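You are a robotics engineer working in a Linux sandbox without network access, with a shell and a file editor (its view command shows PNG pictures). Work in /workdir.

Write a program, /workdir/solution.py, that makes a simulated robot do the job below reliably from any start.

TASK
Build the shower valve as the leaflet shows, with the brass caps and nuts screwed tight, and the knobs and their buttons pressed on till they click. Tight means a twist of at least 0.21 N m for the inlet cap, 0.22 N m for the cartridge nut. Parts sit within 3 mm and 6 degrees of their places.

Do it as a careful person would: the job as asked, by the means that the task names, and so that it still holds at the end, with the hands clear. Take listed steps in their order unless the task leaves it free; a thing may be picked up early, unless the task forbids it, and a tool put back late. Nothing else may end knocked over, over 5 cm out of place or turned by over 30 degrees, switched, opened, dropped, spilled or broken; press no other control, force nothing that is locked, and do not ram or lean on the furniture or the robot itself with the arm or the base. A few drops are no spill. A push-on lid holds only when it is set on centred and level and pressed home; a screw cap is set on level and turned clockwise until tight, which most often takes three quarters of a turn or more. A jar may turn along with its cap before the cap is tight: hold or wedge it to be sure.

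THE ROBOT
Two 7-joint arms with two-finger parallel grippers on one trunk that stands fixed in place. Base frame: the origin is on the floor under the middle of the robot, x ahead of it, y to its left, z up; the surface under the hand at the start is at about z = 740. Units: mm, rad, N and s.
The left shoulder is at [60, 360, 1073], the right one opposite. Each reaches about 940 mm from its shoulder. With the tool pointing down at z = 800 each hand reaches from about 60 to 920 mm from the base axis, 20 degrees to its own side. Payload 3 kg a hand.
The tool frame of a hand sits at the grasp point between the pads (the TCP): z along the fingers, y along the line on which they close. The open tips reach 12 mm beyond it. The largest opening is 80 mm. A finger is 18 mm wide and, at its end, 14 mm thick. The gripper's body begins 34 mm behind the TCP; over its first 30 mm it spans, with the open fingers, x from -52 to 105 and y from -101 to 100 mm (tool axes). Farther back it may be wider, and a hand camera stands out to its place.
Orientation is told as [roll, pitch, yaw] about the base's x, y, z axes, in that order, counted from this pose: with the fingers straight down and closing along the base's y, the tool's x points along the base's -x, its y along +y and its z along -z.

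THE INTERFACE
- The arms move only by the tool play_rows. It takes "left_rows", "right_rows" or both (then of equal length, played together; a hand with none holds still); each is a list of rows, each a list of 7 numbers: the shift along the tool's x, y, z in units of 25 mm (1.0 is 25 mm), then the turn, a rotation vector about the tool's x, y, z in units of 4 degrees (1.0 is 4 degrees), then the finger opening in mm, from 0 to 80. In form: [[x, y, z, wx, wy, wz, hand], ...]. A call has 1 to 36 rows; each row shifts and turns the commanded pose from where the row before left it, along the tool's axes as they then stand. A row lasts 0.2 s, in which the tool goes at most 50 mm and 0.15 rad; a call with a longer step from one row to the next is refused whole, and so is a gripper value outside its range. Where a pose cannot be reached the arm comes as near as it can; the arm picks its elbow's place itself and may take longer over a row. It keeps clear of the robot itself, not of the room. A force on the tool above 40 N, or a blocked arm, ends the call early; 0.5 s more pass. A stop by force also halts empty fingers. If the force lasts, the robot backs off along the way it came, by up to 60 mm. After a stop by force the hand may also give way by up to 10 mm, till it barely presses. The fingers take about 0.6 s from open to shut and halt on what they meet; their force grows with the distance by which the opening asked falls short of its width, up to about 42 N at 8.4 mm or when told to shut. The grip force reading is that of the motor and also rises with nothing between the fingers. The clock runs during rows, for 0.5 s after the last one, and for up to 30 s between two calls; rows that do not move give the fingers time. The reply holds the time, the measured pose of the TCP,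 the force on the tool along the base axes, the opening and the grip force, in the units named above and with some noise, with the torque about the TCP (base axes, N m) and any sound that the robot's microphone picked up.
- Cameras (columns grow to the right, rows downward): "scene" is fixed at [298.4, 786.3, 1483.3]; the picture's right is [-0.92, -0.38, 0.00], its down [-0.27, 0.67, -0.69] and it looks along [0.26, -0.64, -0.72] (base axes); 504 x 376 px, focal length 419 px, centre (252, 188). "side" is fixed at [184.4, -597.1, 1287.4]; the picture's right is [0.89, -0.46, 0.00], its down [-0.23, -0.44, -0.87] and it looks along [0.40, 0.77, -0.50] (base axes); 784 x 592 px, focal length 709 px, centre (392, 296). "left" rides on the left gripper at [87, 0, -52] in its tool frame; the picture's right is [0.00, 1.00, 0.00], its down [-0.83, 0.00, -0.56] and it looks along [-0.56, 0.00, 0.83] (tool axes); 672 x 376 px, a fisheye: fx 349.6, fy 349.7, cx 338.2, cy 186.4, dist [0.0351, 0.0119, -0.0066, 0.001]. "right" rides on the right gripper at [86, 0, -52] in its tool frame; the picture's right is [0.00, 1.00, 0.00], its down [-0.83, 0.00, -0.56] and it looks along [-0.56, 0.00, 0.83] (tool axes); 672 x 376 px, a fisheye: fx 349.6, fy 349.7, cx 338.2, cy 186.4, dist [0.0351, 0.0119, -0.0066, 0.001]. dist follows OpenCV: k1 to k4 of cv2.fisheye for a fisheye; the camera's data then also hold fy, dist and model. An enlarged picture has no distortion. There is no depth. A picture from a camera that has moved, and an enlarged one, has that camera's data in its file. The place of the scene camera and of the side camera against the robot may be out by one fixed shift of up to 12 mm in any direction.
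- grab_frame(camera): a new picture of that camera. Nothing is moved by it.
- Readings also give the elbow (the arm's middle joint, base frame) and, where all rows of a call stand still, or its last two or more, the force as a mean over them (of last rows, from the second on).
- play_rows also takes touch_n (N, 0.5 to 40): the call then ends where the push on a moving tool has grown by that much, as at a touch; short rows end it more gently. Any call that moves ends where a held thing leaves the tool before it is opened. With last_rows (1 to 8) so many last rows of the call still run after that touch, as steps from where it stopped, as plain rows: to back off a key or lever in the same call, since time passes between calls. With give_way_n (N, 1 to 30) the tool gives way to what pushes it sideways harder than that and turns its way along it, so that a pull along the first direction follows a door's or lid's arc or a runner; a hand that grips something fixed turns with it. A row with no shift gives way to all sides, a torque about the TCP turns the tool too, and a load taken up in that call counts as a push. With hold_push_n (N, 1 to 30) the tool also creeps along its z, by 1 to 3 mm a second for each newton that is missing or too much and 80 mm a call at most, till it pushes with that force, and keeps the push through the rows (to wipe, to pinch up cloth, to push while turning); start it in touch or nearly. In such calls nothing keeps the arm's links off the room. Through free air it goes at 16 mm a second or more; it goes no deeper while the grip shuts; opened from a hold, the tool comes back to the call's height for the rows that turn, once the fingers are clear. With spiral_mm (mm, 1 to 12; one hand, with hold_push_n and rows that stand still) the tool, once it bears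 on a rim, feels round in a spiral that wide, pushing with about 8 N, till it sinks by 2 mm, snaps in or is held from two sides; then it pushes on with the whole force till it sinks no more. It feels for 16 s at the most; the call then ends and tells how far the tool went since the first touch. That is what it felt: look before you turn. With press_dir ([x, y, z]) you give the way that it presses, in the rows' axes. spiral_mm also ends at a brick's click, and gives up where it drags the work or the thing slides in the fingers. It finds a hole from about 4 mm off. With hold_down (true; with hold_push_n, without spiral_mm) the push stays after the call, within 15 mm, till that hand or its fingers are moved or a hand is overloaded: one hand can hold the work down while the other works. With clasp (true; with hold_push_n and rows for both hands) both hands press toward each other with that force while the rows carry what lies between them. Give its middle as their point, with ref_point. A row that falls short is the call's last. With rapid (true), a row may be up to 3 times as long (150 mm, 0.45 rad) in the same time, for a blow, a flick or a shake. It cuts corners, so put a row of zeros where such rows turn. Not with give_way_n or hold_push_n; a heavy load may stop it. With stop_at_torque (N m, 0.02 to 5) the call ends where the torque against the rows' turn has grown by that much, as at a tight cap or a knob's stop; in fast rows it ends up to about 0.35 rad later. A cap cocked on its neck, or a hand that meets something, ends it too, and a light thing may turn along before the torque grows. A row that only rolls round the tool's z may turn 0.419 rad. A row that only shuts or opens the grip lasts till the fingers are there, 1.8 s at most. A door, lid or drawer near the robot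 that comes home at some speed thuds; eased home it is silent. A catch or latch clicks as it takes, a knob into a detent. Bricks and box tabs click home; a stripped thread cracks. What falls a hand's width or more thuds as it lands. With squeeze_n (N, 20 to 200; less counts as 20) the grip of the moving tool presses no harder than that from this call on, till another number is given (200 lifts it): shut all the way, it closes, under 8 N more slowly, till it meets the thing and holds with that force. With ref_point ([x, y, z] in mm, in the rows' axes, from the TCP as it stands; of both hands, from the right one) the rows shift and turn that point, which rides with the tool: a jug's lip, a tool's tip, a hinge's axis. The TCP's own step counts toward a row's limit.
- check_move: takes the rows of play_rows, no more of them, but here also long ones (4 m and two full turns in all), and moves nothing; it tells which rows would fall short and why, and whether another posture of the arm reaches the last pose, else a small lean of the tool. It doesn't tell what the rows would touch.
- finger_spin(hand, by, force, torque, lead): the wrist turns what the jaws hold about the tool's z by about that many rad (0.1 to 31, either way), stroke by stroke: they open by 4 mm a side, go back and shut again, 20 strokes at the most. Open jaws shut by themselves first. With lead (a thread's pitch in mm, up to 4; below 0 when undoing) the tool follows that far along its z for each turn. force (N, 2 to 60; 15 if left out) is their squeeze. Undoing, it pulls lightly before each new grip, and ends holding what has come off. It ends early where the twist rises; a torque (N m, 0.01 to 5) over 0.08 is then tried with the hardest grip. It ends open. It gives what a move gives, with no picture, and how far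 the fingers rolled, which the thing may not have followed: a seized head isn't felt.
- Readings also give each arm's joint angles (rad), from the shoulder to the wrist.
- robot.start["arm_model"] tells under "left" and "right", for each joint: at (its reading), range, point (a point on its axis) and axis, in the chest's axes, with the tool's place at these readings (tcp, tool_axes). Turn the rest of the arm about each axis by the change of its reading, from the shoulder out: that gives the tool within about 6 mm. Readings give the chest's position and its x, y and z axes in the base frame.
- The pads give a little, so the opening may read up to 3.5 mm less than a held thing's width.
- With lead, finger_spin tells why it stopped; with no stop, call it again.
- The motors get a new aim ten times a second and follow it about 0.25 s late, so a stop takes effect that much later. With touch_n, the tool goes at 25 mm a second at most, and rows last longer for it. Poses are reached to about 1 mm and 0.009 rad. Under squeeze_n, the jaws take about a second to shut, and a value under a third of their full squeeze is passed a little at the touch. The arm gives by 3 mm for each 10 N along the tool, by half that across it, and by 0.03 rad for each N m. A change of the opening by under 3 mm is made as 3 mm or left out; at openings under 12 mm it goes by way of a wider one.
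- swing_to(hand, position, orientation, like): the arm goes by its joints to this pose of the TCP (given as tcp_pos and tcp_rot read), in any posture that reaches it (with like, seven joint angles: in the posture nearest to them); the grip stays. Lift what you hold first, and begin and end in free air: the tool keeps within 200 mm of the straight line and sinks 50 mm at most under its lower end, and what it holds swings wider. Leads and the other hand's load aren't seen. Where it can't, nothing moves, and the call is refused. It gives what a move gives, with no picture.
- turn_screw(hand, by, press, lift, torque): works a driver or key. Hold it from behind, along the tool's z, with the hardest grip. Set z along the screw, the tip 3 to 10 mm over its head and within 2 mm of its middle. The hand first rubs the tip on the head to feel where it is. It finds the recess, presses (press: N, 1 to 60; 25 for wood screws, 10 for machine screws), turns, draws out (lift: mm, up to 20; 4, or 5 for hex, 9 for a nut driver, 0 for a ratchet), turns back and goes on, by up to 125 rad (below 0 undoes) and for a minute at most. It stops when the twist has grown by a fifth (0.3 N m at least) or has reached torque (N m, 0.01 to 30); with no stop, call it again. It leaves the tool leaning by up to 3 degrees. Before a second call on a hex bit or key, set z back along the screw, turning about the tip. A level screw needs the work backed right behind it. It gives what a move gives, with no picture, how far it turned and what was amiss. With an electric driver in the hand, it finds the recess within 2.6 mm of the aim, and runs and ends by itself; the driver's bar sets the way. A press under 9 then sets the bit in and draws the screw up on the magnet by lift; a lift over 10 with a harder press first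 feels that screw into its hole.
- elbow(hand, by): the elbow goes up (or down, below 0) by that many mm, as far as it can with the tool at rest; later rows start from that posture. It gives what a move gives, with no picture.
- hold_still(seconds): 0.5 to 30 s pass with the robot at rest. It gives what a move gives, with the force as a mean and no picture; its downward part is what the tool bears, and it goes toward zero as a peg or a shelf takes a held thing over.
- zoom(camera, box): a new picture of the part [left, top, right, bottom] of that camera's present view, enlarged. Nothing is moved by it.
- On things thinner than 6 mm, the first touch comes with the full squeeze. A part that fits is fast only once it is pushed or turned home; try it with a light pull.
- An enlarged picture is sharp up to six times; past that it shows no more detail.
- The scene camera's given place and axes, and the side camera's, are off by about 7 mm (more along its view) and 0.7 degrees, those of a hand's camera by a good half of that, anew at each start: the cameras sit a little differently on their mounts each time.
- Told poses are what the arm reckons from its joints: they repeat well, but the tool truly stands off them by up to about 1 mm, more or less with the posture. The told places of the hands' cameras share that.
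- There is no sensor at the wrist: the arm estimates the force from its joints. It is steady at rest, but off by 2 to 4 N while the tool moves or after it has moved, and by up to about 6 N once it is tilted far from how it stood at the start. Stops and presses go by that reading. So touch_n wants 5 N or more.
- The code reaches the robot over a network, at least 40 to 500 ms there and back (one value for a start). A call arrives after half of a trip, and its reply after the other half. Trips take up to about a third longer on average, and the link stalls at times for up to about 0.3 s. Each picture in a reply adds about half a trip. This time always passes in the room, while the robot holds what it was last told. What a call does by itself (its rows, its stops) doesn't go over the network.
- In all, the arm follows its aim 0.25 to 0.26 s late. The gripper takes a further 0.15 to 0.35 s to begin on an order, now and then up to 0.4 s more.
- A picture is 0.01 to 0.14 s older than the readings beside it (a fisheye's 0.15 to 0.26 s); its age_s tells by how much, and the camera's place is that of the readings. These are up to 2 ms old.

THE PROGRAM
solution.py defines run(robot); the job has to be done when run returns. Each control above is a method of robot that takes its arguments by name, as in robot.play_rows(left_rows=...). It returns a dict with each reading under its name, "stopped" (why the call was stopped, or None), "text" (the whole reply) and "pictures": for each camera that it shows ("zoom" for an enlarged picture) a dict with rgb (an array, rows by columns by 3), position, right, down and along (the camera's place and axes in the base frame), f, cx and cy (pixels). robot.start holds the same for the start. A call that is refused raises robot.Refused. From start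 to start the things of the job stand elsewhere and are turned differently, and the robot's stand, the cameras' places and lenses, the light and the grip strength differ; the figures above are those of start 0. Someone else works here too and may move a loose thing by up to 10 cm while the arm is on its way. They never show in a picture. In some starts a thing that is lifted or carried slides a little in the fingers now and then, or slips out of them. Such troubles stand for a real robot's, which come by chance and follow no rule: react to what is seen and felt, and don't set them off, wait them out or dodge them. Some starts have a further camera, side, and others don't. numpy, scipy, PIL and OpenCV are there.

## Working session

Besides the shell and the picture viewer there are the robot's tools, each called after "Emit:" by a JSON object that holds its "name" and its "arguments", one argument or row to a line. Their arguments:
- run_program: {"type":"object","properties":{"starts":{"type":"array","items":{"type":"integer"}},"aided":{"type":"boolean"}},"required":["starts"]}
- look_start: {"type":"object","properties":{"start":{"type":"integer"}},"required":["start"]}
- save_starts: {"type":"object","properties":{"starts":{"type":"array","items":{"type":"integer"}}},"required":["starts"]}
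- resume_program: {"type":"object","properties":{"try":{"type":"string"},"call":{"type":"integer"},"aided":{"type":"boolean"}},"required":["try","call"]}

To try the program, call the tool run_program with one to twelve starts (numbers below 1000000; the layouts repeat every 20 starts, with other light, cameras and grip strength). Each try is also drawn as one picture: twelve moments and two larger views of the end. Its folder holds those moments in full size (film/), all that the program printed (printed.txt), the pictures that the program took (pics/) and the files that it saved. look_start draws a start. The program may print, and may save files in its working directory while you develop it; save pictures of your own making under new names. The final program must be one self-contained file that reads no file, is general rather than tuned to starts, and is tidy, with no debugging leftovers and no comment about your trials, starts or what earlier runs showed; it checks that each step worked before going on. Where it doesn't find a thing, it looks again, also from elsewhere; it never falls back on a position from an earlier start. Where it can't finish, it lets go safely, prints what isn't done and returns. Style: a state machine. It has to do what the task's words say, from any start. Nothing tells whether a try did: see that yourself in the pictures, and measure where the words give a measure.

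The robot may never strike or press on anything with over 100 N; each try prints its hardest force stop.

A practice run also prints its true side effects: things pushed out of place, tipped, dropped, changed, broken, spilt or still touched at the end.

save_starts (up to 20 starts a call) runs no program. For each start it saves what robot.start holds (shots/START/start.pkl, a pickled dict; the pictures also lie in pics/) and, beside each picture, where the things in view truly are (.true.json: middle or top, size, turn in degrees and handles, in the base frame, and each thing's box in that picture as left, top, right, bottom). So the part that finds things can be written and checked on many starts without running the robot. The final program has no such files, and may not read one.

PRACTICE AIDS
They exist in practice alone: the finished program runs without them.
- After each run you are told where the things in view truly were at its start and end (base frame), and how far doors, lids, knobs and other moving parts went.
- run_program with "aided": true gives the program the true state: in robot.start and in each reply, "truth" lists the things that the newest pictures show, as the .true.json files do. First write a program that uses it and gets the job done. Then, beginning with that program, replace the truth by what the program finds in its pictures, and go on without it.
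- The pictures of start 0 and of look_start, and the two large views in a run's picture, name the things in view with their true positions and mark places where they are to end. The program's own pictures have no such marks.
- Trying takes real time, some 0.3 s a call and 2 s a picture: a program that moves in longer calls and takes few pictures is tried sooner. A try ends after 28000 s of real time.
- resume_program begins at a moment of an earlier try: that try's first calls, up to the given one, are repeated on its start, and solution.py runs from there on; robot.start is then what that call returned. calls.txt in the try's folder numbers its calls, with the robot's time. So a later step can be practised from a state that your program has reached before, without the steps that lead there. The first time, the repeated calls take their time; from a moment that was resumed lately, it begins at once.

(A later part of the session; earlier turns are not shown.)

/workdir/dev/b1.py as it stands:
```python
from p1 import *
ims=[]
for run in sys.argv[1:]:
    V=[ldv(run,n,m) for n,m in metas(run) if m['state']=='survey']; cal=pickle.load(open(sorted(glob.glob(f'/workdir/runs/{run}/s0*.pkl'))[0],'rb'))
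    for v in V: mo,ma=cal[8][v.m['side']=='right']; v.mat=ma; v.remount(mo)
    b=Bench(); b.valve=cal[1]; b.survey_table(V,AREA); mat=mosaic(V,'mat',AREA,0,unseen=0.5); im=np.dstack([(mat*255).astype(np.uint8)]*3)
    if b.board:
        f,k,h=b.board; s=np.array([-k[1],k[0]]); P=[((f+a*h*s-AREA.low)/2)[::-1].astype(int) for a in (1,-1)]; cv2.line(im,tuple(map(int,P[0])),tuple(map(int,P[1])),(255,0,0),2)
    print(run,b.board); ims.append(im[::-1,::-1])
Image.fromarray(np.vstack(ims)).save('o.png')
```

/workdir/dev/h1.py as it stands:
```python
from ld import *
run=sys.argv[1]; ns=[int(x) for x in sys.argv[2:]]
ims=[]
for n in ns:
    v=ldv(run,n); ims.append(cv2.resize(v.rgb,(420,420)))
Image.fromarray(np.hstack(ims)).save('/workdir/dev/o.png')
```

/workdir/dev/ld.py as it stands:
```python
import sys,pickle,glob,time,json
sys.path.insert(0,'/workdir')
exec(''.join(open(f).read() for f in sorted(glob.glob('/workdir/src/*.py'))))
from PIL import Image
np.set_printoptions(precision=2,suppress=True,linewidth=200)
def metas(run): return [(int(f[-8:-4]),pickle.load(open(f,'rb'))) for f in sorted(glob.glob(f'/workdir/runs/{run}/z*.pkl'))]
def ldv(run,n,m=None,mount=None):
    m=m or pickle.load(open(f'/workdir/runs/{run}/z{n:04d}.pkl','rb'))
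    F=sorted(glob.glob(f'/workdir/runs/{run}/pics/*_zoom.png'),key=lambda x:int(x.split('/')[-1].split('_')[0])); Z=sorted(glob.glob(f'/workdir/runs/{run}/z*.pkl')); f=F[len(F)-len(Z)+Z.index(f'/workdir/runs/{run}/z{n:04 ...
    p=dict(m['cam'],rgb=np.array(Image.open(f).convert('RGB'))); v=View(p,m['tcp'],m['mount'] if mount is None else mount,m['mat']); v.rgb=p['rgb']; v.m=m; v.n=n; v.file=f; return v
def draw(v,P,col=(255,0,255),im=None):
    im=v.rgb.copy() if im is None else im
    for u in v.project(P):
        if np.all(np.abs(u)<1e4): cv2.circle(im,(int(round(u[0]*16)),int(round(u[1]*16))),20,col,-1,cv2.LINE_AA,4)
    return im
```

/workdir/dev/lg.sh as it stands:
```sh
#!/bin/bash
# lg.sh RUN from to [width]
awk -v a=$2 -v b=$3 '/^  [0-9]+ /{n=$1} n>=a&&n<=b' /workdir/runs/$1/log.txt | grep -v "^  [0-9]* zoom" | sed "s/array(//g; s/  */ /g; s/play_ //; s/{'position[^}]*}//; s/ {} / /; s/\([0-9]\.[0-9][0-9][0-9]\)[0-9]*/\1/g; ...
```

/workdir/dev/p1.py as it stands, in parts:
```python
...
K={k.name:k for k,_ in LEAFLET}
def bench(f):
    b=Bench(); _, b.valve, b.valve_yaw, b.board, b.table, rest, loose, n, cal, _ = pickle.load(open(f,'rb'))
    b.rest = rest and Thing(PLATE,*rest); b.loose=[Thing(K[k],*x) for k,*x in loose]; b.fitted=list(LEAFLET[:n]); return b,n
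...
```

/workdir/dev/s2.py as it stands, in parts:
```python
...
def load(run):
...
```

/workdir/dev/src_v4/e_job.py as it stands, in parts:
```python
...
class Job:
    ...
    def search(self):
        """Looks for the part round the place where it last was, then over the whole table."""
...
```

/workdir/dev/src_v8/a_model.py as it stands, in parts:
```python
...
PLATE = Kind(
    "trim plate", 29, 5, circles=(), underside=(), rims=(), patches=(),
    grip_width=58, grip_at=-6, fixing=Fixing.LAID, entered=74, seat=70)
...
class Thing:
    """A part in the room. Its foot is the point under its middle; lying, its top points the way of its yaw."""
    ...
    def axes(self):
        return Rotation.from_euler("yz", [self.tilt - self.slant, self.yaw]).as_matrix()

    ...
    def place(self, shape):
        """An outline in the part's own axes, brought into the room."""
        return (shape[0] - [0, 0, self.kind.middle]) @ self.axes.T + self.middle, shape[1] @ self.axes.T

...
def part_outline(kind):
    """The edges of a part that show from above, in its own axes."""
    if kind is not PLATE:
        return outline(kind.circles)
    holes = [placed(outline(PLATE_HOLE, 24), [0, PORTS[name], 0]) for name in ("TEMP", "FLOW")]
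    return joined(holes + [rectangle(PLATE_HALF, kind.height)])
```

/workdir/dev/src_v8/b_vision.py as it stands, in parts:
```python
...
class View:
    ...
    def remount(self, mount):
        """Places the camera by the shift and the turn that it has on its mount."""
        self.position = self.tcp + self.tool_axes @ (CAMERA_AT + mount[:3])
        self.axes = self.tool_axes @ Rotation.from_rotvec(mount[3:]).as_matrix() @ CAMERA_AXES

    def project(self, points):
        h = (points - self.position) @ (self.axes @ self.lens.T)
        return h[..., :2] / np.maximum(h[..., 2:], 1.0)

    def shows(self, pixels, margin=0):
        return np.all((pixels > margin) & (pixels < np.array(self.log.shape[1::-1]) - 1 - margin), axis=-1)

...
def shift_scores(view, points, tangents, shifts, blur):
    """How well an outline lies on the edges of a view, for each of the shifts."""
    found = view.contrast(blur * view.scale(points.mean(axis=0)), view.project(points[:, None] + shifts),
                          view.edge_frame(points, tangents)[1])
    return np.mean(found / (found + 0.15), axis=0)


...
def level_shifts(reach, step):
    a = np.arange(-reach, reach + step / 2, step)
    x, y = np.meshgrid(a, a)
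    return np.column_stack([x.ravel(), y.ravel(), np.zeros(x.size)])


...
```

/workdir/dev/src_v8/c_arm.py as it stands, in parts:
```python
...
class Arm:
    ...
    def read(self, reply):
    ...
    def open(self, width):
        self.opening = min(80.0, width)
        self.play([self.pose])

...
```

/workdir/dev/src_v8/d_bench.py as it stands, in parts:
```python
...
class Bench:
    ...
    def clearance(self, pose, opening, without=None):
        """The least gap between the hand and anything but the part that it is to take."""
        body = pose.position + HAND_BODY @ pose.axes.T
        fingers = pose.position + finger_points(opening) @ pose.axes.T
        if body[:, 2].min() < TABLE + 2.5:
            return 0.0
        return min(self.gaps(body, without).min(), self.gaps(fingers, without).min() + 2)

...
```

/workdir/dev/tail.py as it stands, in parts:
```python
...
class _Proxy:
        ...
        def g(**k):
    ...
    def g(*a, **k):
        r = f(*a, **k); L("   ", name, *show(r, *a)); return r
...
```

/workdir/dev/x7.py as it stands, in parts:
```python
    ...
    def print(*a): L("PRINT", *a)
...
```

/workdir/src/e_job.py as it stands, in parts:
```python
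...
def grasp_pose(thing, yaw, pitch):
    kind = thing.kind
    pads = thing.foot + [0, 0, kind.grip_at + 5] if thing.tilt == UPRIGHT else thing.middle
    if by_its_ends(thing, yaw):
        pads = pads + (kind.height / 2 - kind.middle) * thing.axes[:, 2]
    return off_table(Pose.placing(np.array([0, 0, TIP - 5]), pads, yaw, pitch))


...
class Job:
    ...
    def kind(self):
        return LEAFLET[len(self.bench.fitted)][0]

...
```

View /workdir/dev/o.png

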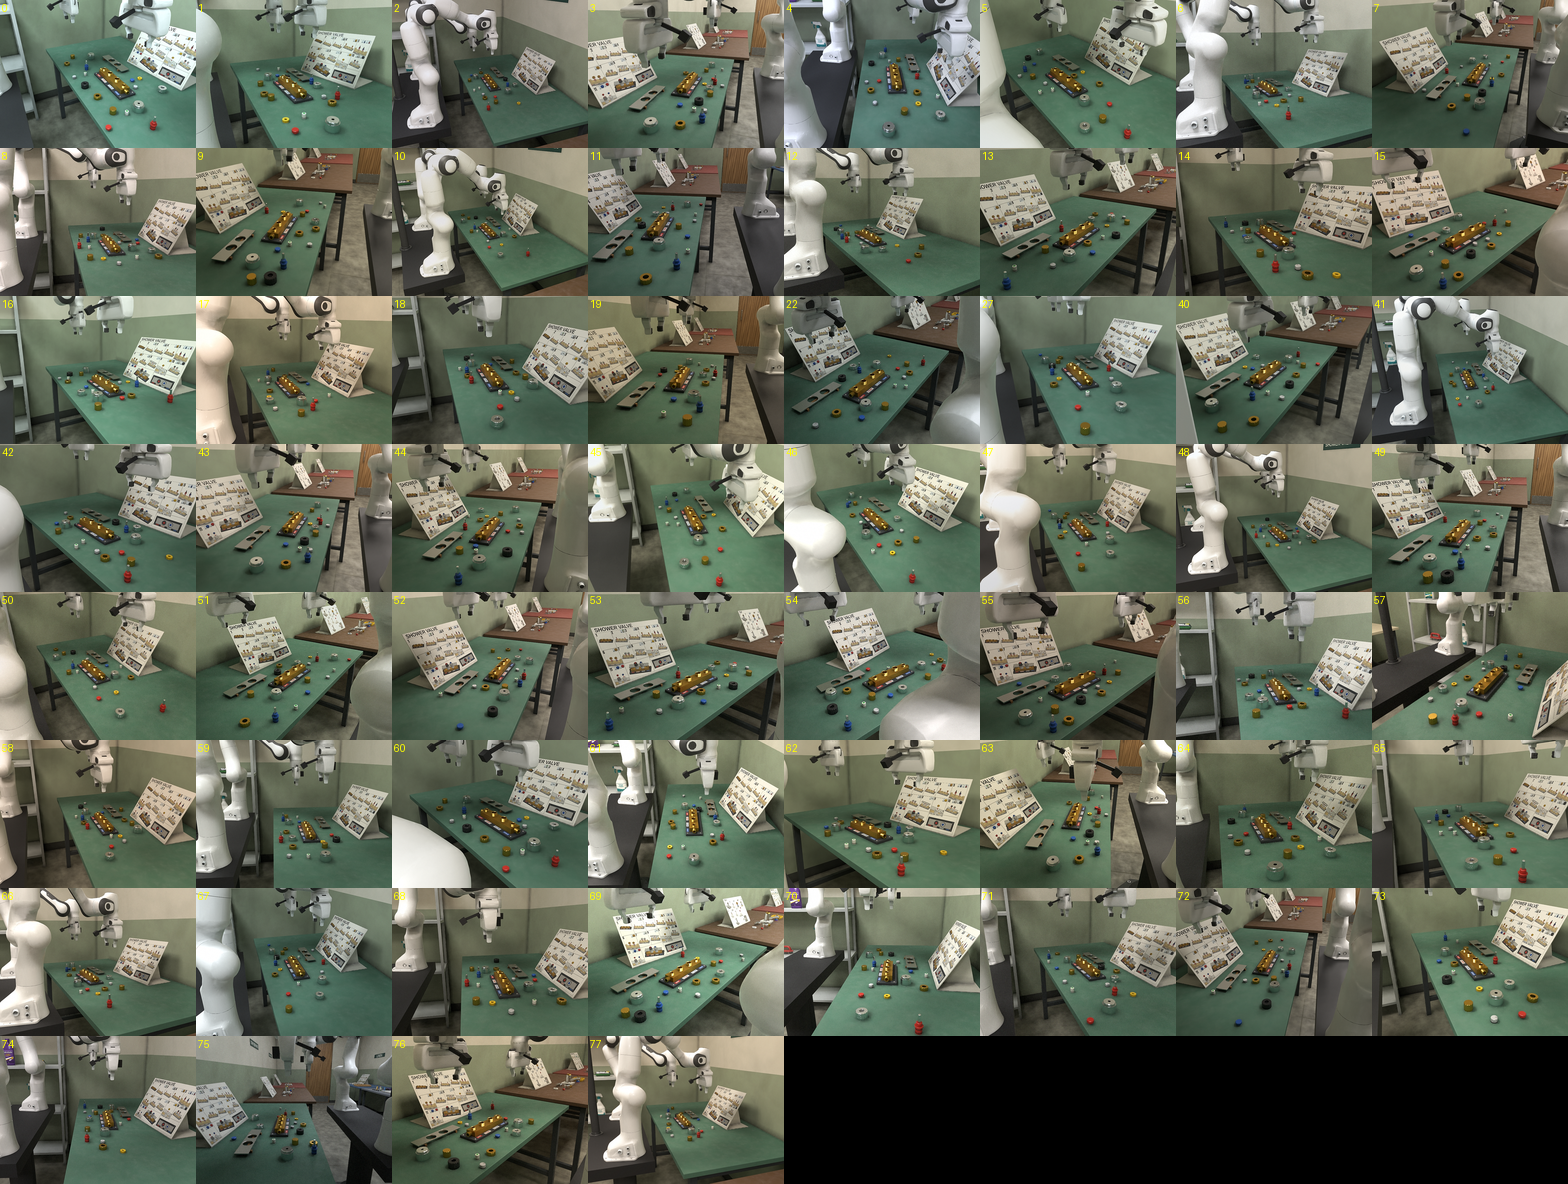

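```bash
cd /workdir; python3 - <<'E'
import glob,re,json,numpy as np,cv2,pickle
from PIL import Image, ImageDraw
V={}
for r in sorted(glob.glob('runs/04[7-9]_*')+glob.glob('runs/050_*')+glob.glob('runs/045_*')):
    s=sorted(glob.glob(r+'/s0*.pkl'))
    if s: n=int(r.split('start')[1]); V[n%20]=pickle.load(open(s[0],'rb'))[1][:2].round(-1)
print({k:tuple(V[k].astype(int).tolist()) for k in sorted(V)})
ims=[]
for f,n in (('runs/050_start78/pics/000_scene',18),('shots/18/pics/000_side',18),('shots/16/pics/000_side',16),('runs/045_start56/pics/000_side',16)):
    c=json.load(open(f+'.json')); im=Image.open(f+'.png').convert('RGB'); k=784/im.width; im=im.resize((784,int(im.height*k)),Image.LANCZOS); d=ImageDraw.Draw(im)
    R=np.array([c['right'],c['down'],c['along']]); 
    def P(p):
        q=R@(np.array([*(V[n]+p[:2]),p[2]])-c['position']); return (k*(c['cx']+c['f']*q[0]/q[2]),k*(c['cy']+c['f']*q[1]/q[2]))
    d.line([P((-212,700,740)),P((-212,0,740))],fill='yellow'); d.line([P((-212,700,740)),P((400,700,740))],fill='yellow')
    for x,y,col in ((-370,790,'red'),(-370,1090,'cyan')):
        d.line([P((x,y,0)),P((x,y,1200))],fill=col)
    ims.append(np.array(im)[:580,:500])
Image.fromarray(np.hstack([i[:,:390] for i in ims])).save('dev/o.png')
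E
```

```text
{0: (630, 100), 1: (480, 0), 2: (580, 0), 3: (530, 0), 4: (430, 50), 5: (530, 150), 6: (480, 50), 7: (480, 100), 8: (580, -50), 9: (580, 0), 10: (530, 0), 11: (580, -50), 12: (480, -100), 13: (580, 100), 14: (580, 0), 15: (580, 100), 16: (630, 100), 17: (480, 50), 18: (630, -50), 19: (530, -50)}
```

View /workdir/dev/o.png

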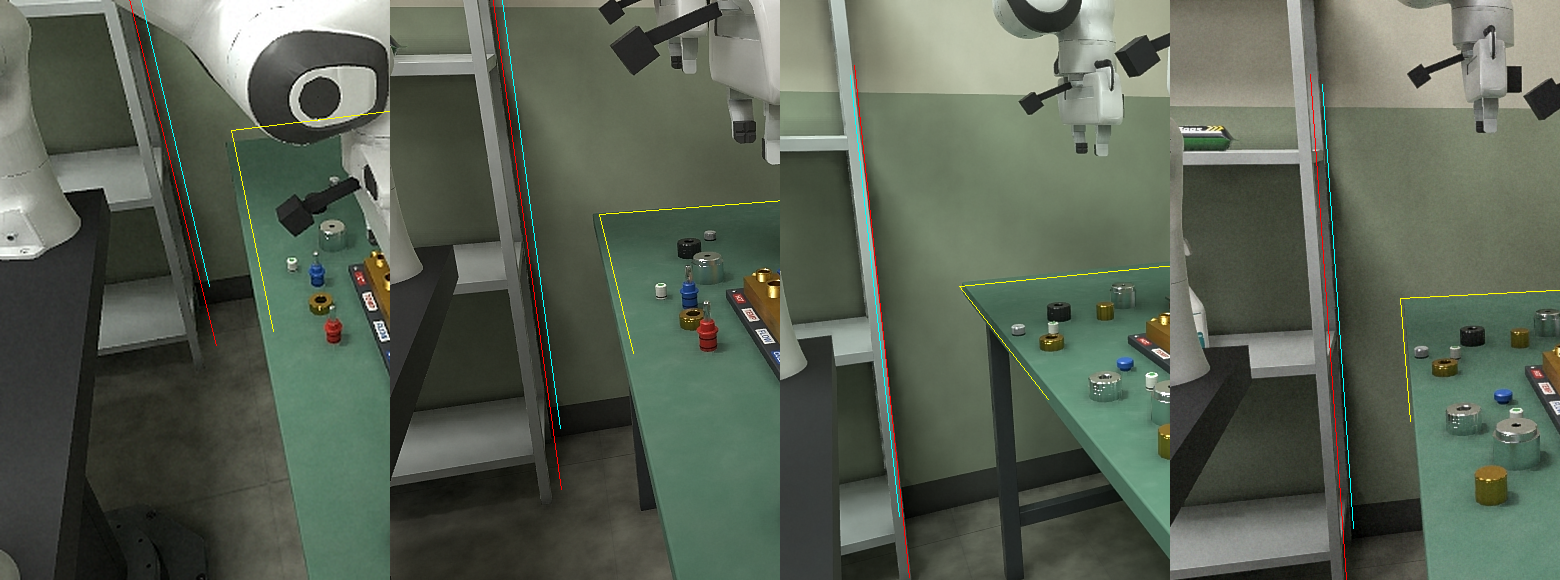

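```bash
cd /workdir/dev; cat > t1.py <<'E'
from p1 import *
for run in sorted(glob.glob('/workdir/runs/04[5789]_*')+glob.glob('/workdir/runs/050_*')):
    S=sorted(glob.glob(run+'/s0*.pkl'))
    if not S: continue
    b,n=bench(S[0]); 
    if not b.rest or not b.board: print(run,'none'); continue
    p=[t for t in b.loose if t.kind is PLATE][0]; b.loose=[p]
    f,k,h=b.board
    print(run[-11:], int(run[-2:])%20, p.foot[:2].round(), 'board ahead %.0f'%((f-p.foot[:2])@k), 'slope %.2f'%k[1], [round(b.clearance(grasp_pose(p,p.yaw+s*np.pi/2,0),72,p),1) for s in (1,-1)])
E
python3 t1.py; python3 b1.py 050_start74; ./lg.sh 050_start74 639 641 150 | head -3; grep -n " 640 zoom" ../runs/050_start74/log.txt; python3 h1.py 050_start74 640; cp o.png o1.png; python3 b1.py 050_start74 >/dev/null; python3 -c "
from PIL import Image
a=Image.open('o.png');b=Image.open('o1.png');b=b.resize((int(b.width*a.height/b.height),a.height));c=Image.open('../runs/050_start74/pics/000_side.png');c=c.resize((int(c.width*a.height/c.height),a.height));im=Image.new('RGB',(a.width+b.width+c.width,a.height));im.paste(a,(0,0));im.paste(b,(a.width,0));im.paste(c,(a.width+b.width,0));im.save('o.png')"
```

```text
045_start54 14 [715. 201.] board ahead 69 slope 0.19 [np.float64(31.7), np.float64(31.7)]
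045_start55 15 [714. 300.] board ahead 158 slope -0.07 [np.float64(31.0), np.float64(31.0)]
045_start56 16 [765. 300.] board ahead 107 slope 0.00 [np.float64(27.9), np.float64(27.9)]
045_start57 17 [615. 251.] board ahead 107 slope 0.04 [np.float64(26.4), np.float64(26.4)]
045_start58 18 [765. 150.] board ahead 97 slope -0.00 [np.float64(30.6), np.float64(30.6)]
045_start59 19 [665. 151.] board ahead 120 slope 0.07 [np.float64(31.7), np.float64(31.7)]
047_start60 0 [766. 301.] board ahead 107 slope 0.09 [np.float64(28.7), np.float64(28.7)]
047_start61 1 [615. 201.] board ahead 106 slope 0.17 [np.float64(23.4), np.float64(23.4)]
047_start62 2 [716. 199.] board ahead 123 slope 0.05 [np.float64(30.3), np.float64(30.3)]
047_start63 3 [665. 199.] board ahead 131 slope -0.09 [np.float64(30.5), np.float64(30.5)]
048_start64 4 [565. 249.] board ahead 377 slope 0.00 [np.float64(30.7), np.float64(30.7)]
048_start65 5 [665. 349.] board ahead 157 slope -0.05 [np.float64(30.4), np.float64(30.4)]
048_start66 6 [615. 251.] board ahead 132 slope 0.03 [np.float64(32.1), np.float64(32.1)]
048_start67 7 [615. 299.] board ahead 121 slope 0.02 [np.float64(30.1), np.float64(30.1)]
049_start68 8 [714. 150.] board ahead 140 slope -0.01 [np.float64(31.2), np.float64(31.2)]
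049_start69 9 [715. 199.] board ahead 145 slope -0.13 [np.float64(30.8), np.float64(30.8)]
049_start70 10 [664. 200.] board ahead 119 slope -0.07 [np.float64(30.7), np.float64(30.7)]
049_start71 11 [715. 149.] board ahead 90 slope -0.02 [np.float64(30.7), np.float64(30.7)]
049_start72 12 [615. 101.] board ahead 87 slope -0.04 [np.float64(9.0), np.float64(9.0)]
049_start73 13 [715. 301.] board ahead 117 slope 0.04 [np.float64(31.7), np.float64(31.7)]
050_start74 14 [714. 199.] board ahead 55 slope 0.25 [np.float64(-9.3), np.float64(-9.3)]
050_start75 15 [714. 300.] board ahead 160 slope -0.09 [np.float64(30.5), np.float64(30.5)]
050_start76 16 [766. 299.] board ahead 108 slope -0.00 [np.float64(28.8), np.float64(28.8)]
050_start77 17 [615. 249.] board ahead 103 slope 0.05 [np.float64(23.8), np.float64(23.8)]
050_start79 19 [665. 150.] board ahead 116 slope 0.09 [np.float64(31.4), np.float64(31.4)]
050_start74 (array([837., -57.]), array([0.97, 0.25]), np.float64(240.0))
 639 l n=11 p=[714.0,207.7,897.2] r=[0.002,-0.002,-1.569] F=[1.6,-0.1,-0.6] Tz=-0.19 w=72.0 g=0.1 q=[0.3,0.6,-0.1,1.7,0.0,0.8,-1.4] 
 recognise trim plate ([714.64,199.71,752. ]),np.float64(-0.0),0.0) truth-found None
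 641 l n=7 p=[715.1,204.0,826.5] r=[-0.002,-0.58,-1.574] F=[1.7,-0.1,-0.5] Tz=-0.12 w=72.0 g=0.0 q=[-0.1,0.7,0.3,1.7,0.6,0.7,-2.0] 
747:  640 zoom [151, 0, 525, 374] tcp=[714.  207.7 897.2] cmd-meas=[ 0.   -0.19  0.17]
```

View /workdir/dev/o.png

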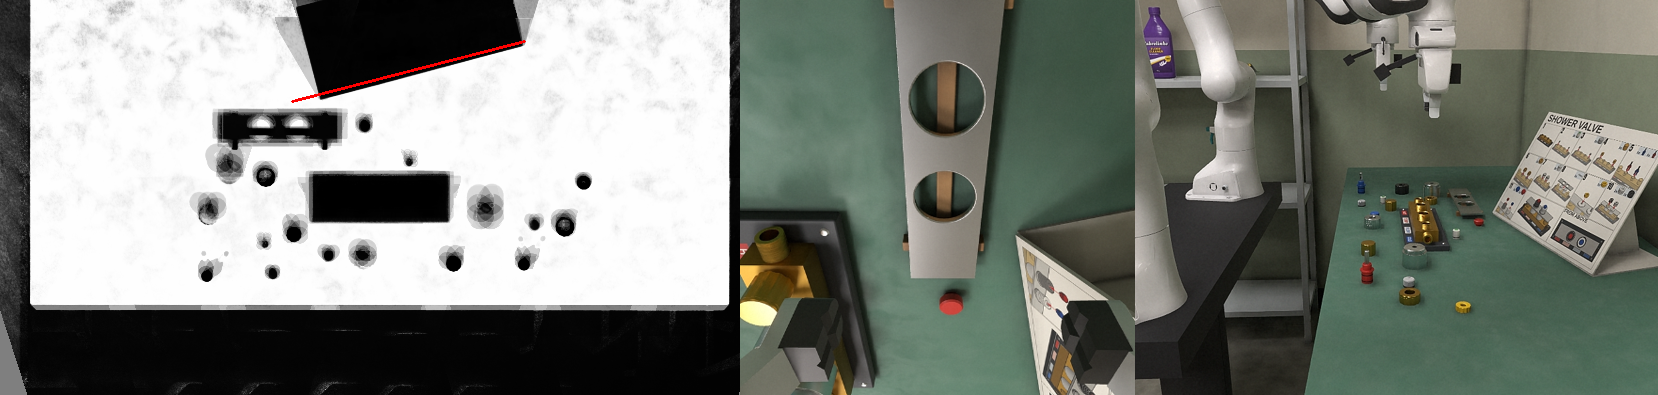

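```bash
cd /workdir; grep "held\|PRINT CARRY" runs/050_start77/log.txt | sed -n 9,22p | cut -c1-120; dev/lg.sh 050_start77 333 350 170; dev/lg.sh 050_start79 649 656 170; dev/lg.sh 050_start74 740 746 170; cd dev; python3 h1.py 050_start77 $(grep -B1 "held inlet" ../runs/050_start77/log.txt | grep zoom | awk '{print $1}' | sed -n 1,8p)
```

```text
    held inlet cap [30.2  0.6] truth-exp None
    held inlet cap [30.2  0.6] truth-exp None
    held inlet cap [30.2 -1.2] truth-exp None
    held inlet cap [30.2  0.2] truth-exp None
PRINT CARRY: the inlet cap has slid in the fingers
    held inlet cap [29.9  0. ] truth-exp None
    held inlet cap [29.9  1.4] truth-exp None
PRINT CARRY: the inlet cap has slid in the fingers
    held inlet cap [29.9 -1. ] truth-exp None
    held inlet cap [29.9  0.6] truth-exp None
PRINT CARRY: the inlet cap has slid in the fingers
    held inlet cap [29.9 -0.8] truth-exp None
    held inlet cap [29.9  0.6] truth-exp None
    held thermostat cartridge [16.6  0.4] truth-exp None
 recognise inlet cap ([ 420.01,-294.55,740. ]),np.float64(-0.01),0.0) truth-found None
 334 r n=3 p=[420.8,-294.3,832.6] r=[0.0,-0.002,2.875] F=[-0.9,-1.9,-0.4] Tz=-0.17 w=45.0 g=0.1 q=[0.1,0.0,0.0,2.8,0.0,0.3,-2.7] 
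 335 r n=18 {touch_n: 8.0} p=[420.5,-294.3,762.5] r=[-0.002,-0.002,2.875] F=[0.1,1.3,-2.2] Tz=-0.13 w=45.0 g=0.0 q=[0.2,0.3,0.0,2.8,-0.0,0.1,-2.7] 
 336 r n=1 {squeeze_n: 200} p=[420.4,-294.3,762.6] r=[-0.002,-0.002,2.873] F=[0.1,1.2,-2.3] Tz=-0.13 w=30.2 g=28.8 q=[0.2,0.3,0.0,2.8,-0.0,0.1,-2.7] 
 held inlet cap [30.2 -1.2] truth-exp None
CARRY 5 call 337
 338 r n=21 p=[480.7,-47.3,835.9] r=[-0.003,0.003,-2.355] F=[-0.3,0.0,-2.3] Tz=-0.16 w=30.2 g=29.1 q=[0.3,0.4,0.3,2.3,-0.2,0.5,-3.1] 
 held inlet cap [30.2 0.2] truth-exp None
PRINT CARRY: the inlet cap has slid in the fingers
RECOVER 5 call 339
SET_ASIDE 5 call 339
 341 r n=13 p=[609.9,-47.2,794.0] r=[-0.002,0.002,-2.89] F=[1.7,-0.1,-0.8] Tz=-0.18 w=30.2 g=29.2 q=[0.4,0.7,0.2,1.9,-0.2,0.6,-2.8] 
 342 r n=20 {touch_n: 8.0} p=[610.6,-46.9,762.9] r=[-0.002,0.002,-2.89] F=[-1.3,-0.3,3.4] Tz=-0.04 w=30.2 g=29.1 q=[0.4,0.7,0.2,1.9,-0.2,0.6,-2.7] row 19 (right hand): TO
 343 r n=1 p=[610.2,-46.9,762.9] r=[-0.002,0.002,-2.89] F=[-0.1,0.6,0.4] Tz=-0.08 w=49.0 g=0.2 q=[0.4,0.7,0.2,1.9,-0.2,0.6,-2.7] 
 344 r n=7 p=[609.6,-46.7,914.2] r=[-0.002,0.002,-2.89] F=[-0.3,-2.5,-2.5] Tz=-0.31 w=49.0 g=0.0 q=[0.3,0.4,0.2,1.9,-0.1,0.8,-2.8] 
 345 swing r n=0  p=[610.0,-48.2,915.4] r=[-0.002,0.003,-2.89] F=[0.3,-1.4,-1.8] Tz=-0.31 w=49.0 g=0.1 q=[0.5,0.4,0.1,1.9,-0.0,0.8,-2.9] 
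CHOOSE 5 call 345
 inlet cap right [610. -48. 740.] yaw 3.39 pitch 0.00 gap 41 cpu 0.8
SIGHT 5 call 346
 347 r n=9 p=[450.6,-77.8,926.2] r=[0.002,-0.002,-2.356] F=[-0.6,-0.6,-1.6] Tz=-0.22 w=79.9 g=0.0 q=[0.4,0.0,0.2,2.4,-0.0,0.7,-3.3] 
 match [0.3 0.53 0. ] 0.859
PICK 5 call 348
 349 r n=9 p=[569.6,-57.8,896.8] r=[0.002,-0.005,-2.897] F=[-0.5,-1.0,-0.6] Tz=-0.2 w=45.0 g=0.1 q=[0.5,0.4,0.1,2.1,-0.0,0.7,-2.8] 
 recognise inlet cap ([609.62,-46.6 ,740. ]),np.float64(0.5),0.0) truth-found None
 650 r n=19 p=[581.1,-153.8,887.5] r=[0.0,0.002,1.833] F=[-0.4,1.3,0.3] Tz=0.02 w=39.9 g=0.1 q=[0.2,0.3,0.2,2.2,-0.1,0.7,-1.4] 
 recognise stop ring ([ 592.13,-193.24,740. ]),np.float64(0.03),0.0) truth-found None
 652 r n=7 p=[593.6,-197.3,826.2] r=[0.0,-0.586,1.862] F=[0.2,2.2,1.2] Tz=0.09 w=39.9 g=0.1 q=[-0.2,0.5,0.4,2.1,0.6,0.7,-2.2] 
 653 r n=18 {touch_n: 8.0} p=[593.5,-196.1,760.6] r=[0.002,-0.584,1.862] F=[0.1,1.5,1.7] Tz=-0.02 w=39.6 g=0.0 q=[-0.2,0.7,0.4,2.1,0.6,0.6,-2.2] row 18 (right hand): TOUC
 654 r n=1 {touch_n: 8.0} p=[593.6,-196.1,760.6] r=[0.002,-0.584,1.862] F=[-0.1,1.2,1.0] Tz=-0.01 w=39.9 g=0.5 q=[-0.2,0.7,0.4,2.1,0.6,0.6,-2.2] row 1 (right hand): TOUCH
PRINT PICK: the hand met something on its way to the stop ring
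RECOVER 13 call 654
 655 r n=7 p=[592.8,-196.0,914.0] r=[0.002,-0.583,1.861] F=[0.4,1.4,-0.5] Tz=0.07 w=39.9 g=0.1 q=[-0.3,0.3,0.5,2.1,0.6,0.9,-2.1] 
 656 swing r n=0  p=[600.4,-300.3,1050.1] r=[0.002,-0.002,-0.003] F=[0.2,1.0,-1.1] Tz=0.04 w=39.9 g=0.1 q=[-0.1,0.0,0.2,2.1,0.0,1.0,0.1] 
CHOOSE 13 call 656
SEARCH_NEAR 13 call 656
 740 l n=17 p=[714.8,211.3,897.4] r=[0.0,0.0,-1.581] F=[1.2,0.4,-0.2] Tz=-0.07 w=72.0 g=0.1 q=[-0.0,0.6,0.3,1.7,-0.2,0.9,-1.2] 
 recognise trim plate ([714.76,202.88,752. ]),np.float64(-0.01),0.0) truth-found None
 742 l n=7 p=[714.9,206.6,827.6] r=[0.002,-0.583,-1.579] F=[1.4,1.4,0.6] Tz=-0.23 w=72.0 g=0.1 q=[-0.4,0.8,0.6,1.8,0.3,0.7,-1.8] 
 743 l n=18 {touch_n: 8.0} p=[715.4,206.1,766.7] r=[-0.001,-0.562,-1.571] F=[1.1,0.2,1.1] Tz=-0.14 w=72.0 g=0.0 q=[-0.3,0.9,0.5,1.7,0.3,0.6,-1.8] row 18 (left hand): TOUC
 744 l n=3 {touch_n: 8.0} p=[715.4,206.8,759.2] r=[0.003,-0.558,-1.575] F=[-0.3,0.3,7.4] Tz=0.07 w=72.0 g=0.1 q=[-0.3,0.9,0.5,1.7,0.3,0.6,-1.8] 
 745 l n=1 {squeeze_n: 200} p=[715.3,208.5,758.6] r=[0.003,-0.558,-1.576] F=[0.1,2.4,9.1] Tz=0.01 w=35.0 g=31.8 q=[-0.3,0.9,0.5,1.7,0.3,0.6,-1.8] 
 746 l n=1 p=[716.3,208.4,762.3] r=[0.003,-0.538,-1.573] F=[-0.9,1.4,5.7] Tz=0.02 w=72.0 g=0.1 q=[-0.3,0.9,0.5,1.7,0.3,0.6,-1.8] 
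PRINT PICK: the fingers did not find the trim plate
RECOVER 12 call 746
```

View /workdir/dev/o.png

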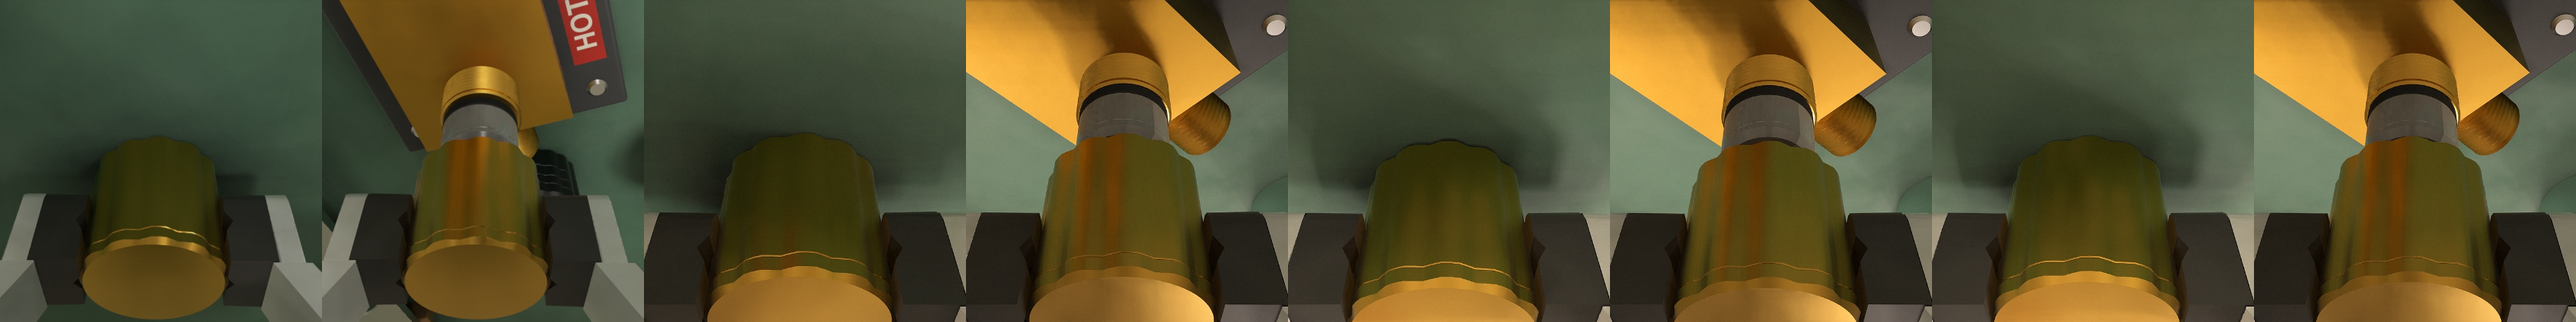

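```bash
cd /workdir/dev; cat ld.py | head -30; cat > t2.py <<'E'
from p1 import *
import re
def profile(v,th,g,axes):
    turn=axes@g[1].T; P,T=th.place(part_outline(th.kind)); P,T=(P-g[0])@turn.T+v.tcp,T@turn.T
    sh=v.shows(v.project(P)); S=level_shifts(6,0.2); S=S[abs(S[:,0])<1.1]
    return shift_scores(v,P[sh],T[sh],S@v.axes.T,0.2).reshape(61,-1).max(1)
R=[]
for run in sys.argv[1:]:
    L=open(f'/workdir/runs/{run}/log.txt').read().split('\n'); M=dict(metas(run)); first=None
    for i,l in enumerate(L):
        if l.startswith('    held'):
            n=int(L[i-1].split()[0]); m=M[n]; v=ldv(run,n,m); v.remount(m['mount']); w=float(re.search(r'\[\s*([\d.]+)',l).group(1))
            if m['state']=='pick':
                th=Thing(K[m['thing'][0]],*m['thing'][1:]); g=(m['tcp'],m['axes']); first=profile(v,th,g,m['axes']); w0=w; tr0=l
            elif first is not None:
                R.append((run,n,th.kind.name,first,profile(v,th,g,m['axes']),w-w0,tr0.split('truth-exp')[1],l.split('truth-exp')[1])); first=None
pickle.dump(R,open('t2.pkl','wb'))
E
timeout 570 python3 t2.py $(ls ../runs | grep "^04[5789]\|^050" | grep -v "050_start78"); python3 - <<'E'
import pickle,numpy as np
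R=pickle.load(open('t2.pkl','rb')); print(len(R))
for run,n,k,a,b,dw,t0,t1 in R:
    i,j=a.argmax(),b.argmax()
    if abs(j-i)>=4 or abs(dw)>1.4 or min(a.max(),b.max())<0.3: print(run,n,k,'d %.1f dw %.1f'%((j-i)*.2,dw),'fit %.2f %.2f'%(a.max(),b.max()),'still %.2f %.2f'%(b[max(0,i-3):i+4].max()/b.max(),a[max(0,j-3):j+4].max()/a.max()),'corr %.2f'%np.corrcoef(a,b)[0,1], t1[8:30] if 'None' not in t1 else '')
C=[np.corrcoef(a,b)[0,1] for _,_,_,a,b,*_ in R if abs(a.argmax()-b.argmax())<4]; print(np.percentile(C,[0,1,2,5,10,50]))
E
```

```text
import sys,pickle,glob,time,json
sys.path.insert(0,'/workdir')
exec(''.join(open(f).read() for f in sorted(glob.glob('/workdir/src/*.py'))))
from PIL import Image
np.set_printoptions(precision=2,suppress=True,linewidth=200)
def metas(run): return [(int(f[-8:-4]),pickle.load(open(f,'rb'))) for f in sorted(glob.glob(f'/workdir/runs/{run}/z*.pkl'))]
def ldv(run,n,m=None,mount=None):
    m=m or pickle.load(open(f'/workdir/runs/{run}/z{n:04d}.pkl','rb'))
    F=sorted(glob.glob(f'/workdir/runs/{run}/pics/*_zoom.png'),key=lambda x:int(x.split('/')[-1].split('_')[0])); Z=sorted(glob.glob(f'/workdir/runs/{run}/z*.pkl')); f=F[len(F)-len(Z)+Z.index(f'/workdir/runs/{run}/z{n:04d}.pkl')]
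    p=dict(m['cam'],rgb=np.array(Image.open(f).convert('RGB'))); v=View(p,m['tcp'],m['mount'] if mount is None else mount,m['mat']); v.rgb=p['rgb']; v.m=m; v.n=n; v.file=f; return v
def draw(v,P,col=(255,0,255),im=None):
    im=v.rgb.copy() if im is None else im
    for u in v.project(P):
        if np.all(np.abs(u)<1e4): cv2.circle(im,(int(round(u[0]*16)),int(round(u[1]*16))),20,col,-1,cv2.LINE_AA,4)
    return imTraceback (most recent call last):
  File "/workdir/dev/t2.py", line 12, in <module>
    n=int(L[i-1].split()[0]); m=M[n]; v=ldv(run,n,m); v.remount(m['mount']); w=float(re.search(r'\[\s*([\d.]+)',l).group(1))
                                                                                     ^^^^^^^^^^^^^^^^^^^^^^^^^^^^^^^^^^^
AttributeError: 'NoneType' object has no attribute 'group'
Traceback (most recent call last):
  File "<stdin>", line 2, in <module>
FileNotFoundError: [Errno 2] No such file or directory: 't2.pkl'
```

```bash
cd /workdir/dev; grep "stop ring right\|stop ring left" ../runs/050_start79/log.txt; ./lg.sh 050_start79 668 690 150 | grep -v swing | head -24; python3 h1.py 050_start79 651 $(grep -A1 zoom ../runs/050_start79/log.txt | grep -B1 "recognise stop" | grep zoom | awk '{print $1}' | sed -n 2p)
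```

```text
     stop ring right [ 591.8 -194.   740. ] yaw 1.83 pitch -0.58 gap 3 cpu 0.7
     stop ring right [ 592.12 -193.48  740.  ] yaw -0.52 pitch 0.55 gap 3 cpu 0.6
     stop ring right [722. -48. 740.] yaw 2.59 pitch 0.00 gap 14 cpu 0.6
 668 r n=7 p=[551.6,-254.3,1060.2] r=[0.002,-0.002,-0.003] F=[-0.1,0.8,-0.5] Tz=0.04 w=39.9 g=0.0 q=[0.3,-0.1,-0.1,2.2,-0.0,1.0,0.2] 
 loose missing [stop ring] [(chrome kn,[ 426.,-144.])),(blue knob,[506.,169.])),(red knob ,[ 666.,-106.])),(black kno,[ 670.,-185.]))]
 suspects [(stop ring,[ 592.,-194.])),(stop ring,[ 590.,-194.]))]
CHOOSE 13 call 669
EXAMINE 13 call 669
 670 r n=8 p=[608.1,-189.5,888.2] r=[0.0,-0.003,0.295] F=[0.7,0.7,0.4] Tz=-0.1 w=39.9 g=0.0 q=[0.3,0.3,0.0,2.1,-0.0,0.7,0.0] 
 recognise stop ring ([ 592.12,-193.48,740. ]),np.float64(0.0),0.0) truth-found None
CHOOSE 13 call 671
EXAMINE 13 call 671
CHOOSE 13 call 671
 stop ring right [ 592.12 -193.48 740. ] yaw -0.52 pitch 0.55 gap 3 cpu 0.6
PICK 13 call 672
 673 r n=12 p=[628.3,-215.0,887.9] r=[0.002,0.002,-0.525] F=[0.0,0.8,0.4] Tz=-0.05 w=39.9 g=0.1 q=[0.4,0.4,-0.1,2.1,0.1,0.7,0.7] 
 recognise stop ring ([ 591.91,-193.51,740. ]),np.float64(-0.0),0.0) truth-found None
 675 r n=7 p=[595.0,-195.4,827.4] r=[0.0,0.55,-0.522] F=[-0.2,1.3,0.8] Tz=0.04 w=39.9 g=0.1 q=[0.2,0.6,-0.0,1.8,0.4,1.2,0.5] 
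 676 r n=18 {touch_n: 8.0} p=[594.9,-195.2,757.4] r=[-0.001,0.548,-0.522] F=[0.6,0.5,1.5] Tz=0.08 w=39.9 g=0.1 q=[0.2,0.8,-0.0,1.8,0.4,1.1,0.4] 
 677 r n=1 {squeeze_n: 200} p=[594.8,-195.3,757.4] r=[-0.001,0.548,-0.522] F=[0.7,0.5,1.6] Tz=0.09 w=24.0 g=38.6 q=[0.2,0.8,-0.0,1.8,0.4,1.1,0.4] 
SET_ASIDE 13 call 677
 679 r n=29 p=[720.5,-44.9,774.2] r=[0.002,0.55,2.059] F=[0.2,-0.8,0.1] Tz=-0.11 w=24.0 g=38.8 q=[0.5,1.0,0.1,1.3,-0.8,1.0,-1.1] 
 680 r n=20 {touch_n: 8.0} p=[721.2,-44.3,757.4] r=[0.002,0.55,2.059] F=[0.3,0.0,0.8] Tz=-0.04 w=24.0 g=38.7 q=[0.5,1.1,0.1,1.2,-0.8,1.0,-1.0] row 13 
 681 r n=1 p=[721.0,-45.4,757.3] r=[0.002,0.55,2.059] F=[1.1,0.3,0.1] Tz=-0.08 w=43.8 g=0.1 q=[0.5,1.1,0.1,1.2,-0.8,1.0,-1.0] 
 682 r n=7 p=[720.2,-45.8,914.7] r=[0.002,0.55,2.061] F=[1.7,0.0,-0.7] Tz=-0.19 w=43.8 g=0.0 q=[0.5,0.8,0.1,1.3,-0.7,1.2,-1.2] 
CHOOSE 13 call 683
 stop ring right [722. -48. 740.] yaw 2.59 pitch 0.00 gap 14 cpu 0.6
```

View /workdir/dev/o.png

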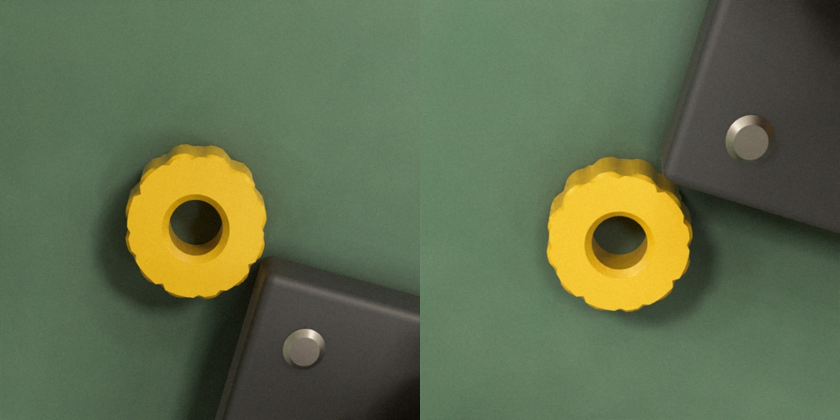

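```bash
cd /workdir/dev; timeout 570 python3 t2.py $(ls ../runs | grep "^04[789]\|^050" | grep -v "050_start78"); cat > t3.py <<'E'
import pickle,numpy as np
R=pickle.load(open('t2.pkl','rb')); print(len(R))
for run,n,k,a,b,dw,t0,t1 in R:
    i,j=a.argmax(),b.argmax()
    if abs(j-i)>=4 or abs(dw)>1.4 or min(a.max(),b.max())<0.3: print(run[-2:],n,k,'d %.1f dw %.1f'%((j-i)*.2,dw),'fit %.2f %.2f'%(a.max(),b.max()),'still %.2f %.2f'%(b[max(0,i-3):i+4].max()/b.max(),a[max(0,j-3):j+4].max()/a.max()),'corr %.2f'%np.corrcoef(a,b)[0,1], t1[8:30] if 'None' not in t1 else '')
C=[np.corrcoef(a,b)[0,1] for _,_,_,a,b,*_ in R if abs(a.argmax()-b.argmax())<4]; print(np.percentile(C,[0,1,2,5,10,50]))
E
python3 t3.py
```

```text
273
63 1011 chrome sleeve d -3.6 dw 0.0 fit 0.80 0.56 still 0.56 0.53 corr 0.23 [-0.3 , -0.14, -4.1 ])
63 1467 blue knob button d -2.4 dw 0.0 fit 0.65 0.67 still 0.63 0.58 corr 0.22 
66 559 flow cartridge d -1.2 dw -0.4 fit 0.58 0.50 still 0.89 0.77 corr -0.01 [-1.  , -0.38,  6.9 ])
66 580 flow cartridge d -5.4 dw -8.7 fit 0.58 0.28 still 0.82 0.76 corr -0.30 [-0.34, 12.01, -6.4 ])
71 529 cartridge nut d -4.4 dw -0.3 fit 0.86 0.59 still 0.46 0.33 corr -0.14 
75 214 gauze strainer d -6.2 dw 0.0 fit 0.32 0.63 still 0.53 0.97 corr 0.24 
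77 339 inlet cap d 1.4 dw 0.0 fit 0.71 0.80 still 0.78 0.97 corr 0.96 
77 356 inlet cap d 1.4 dw 0.0 fit 0.73 0.76 still 0.84 0.87 corr 0.93 
77 373 inlet cap d 1.4 dw 0.0 fit 0.75 0.79 still 0.83 0.88 corr 0.94 
77 390 inlet cap d 1.4 dw 0.0 fit 0.76 0.80 still 0.84 0.88 corr 0.94 
[0.26791494 0.40077333 0.4521869  0.5180559  0.6643347  0.97584704]
```

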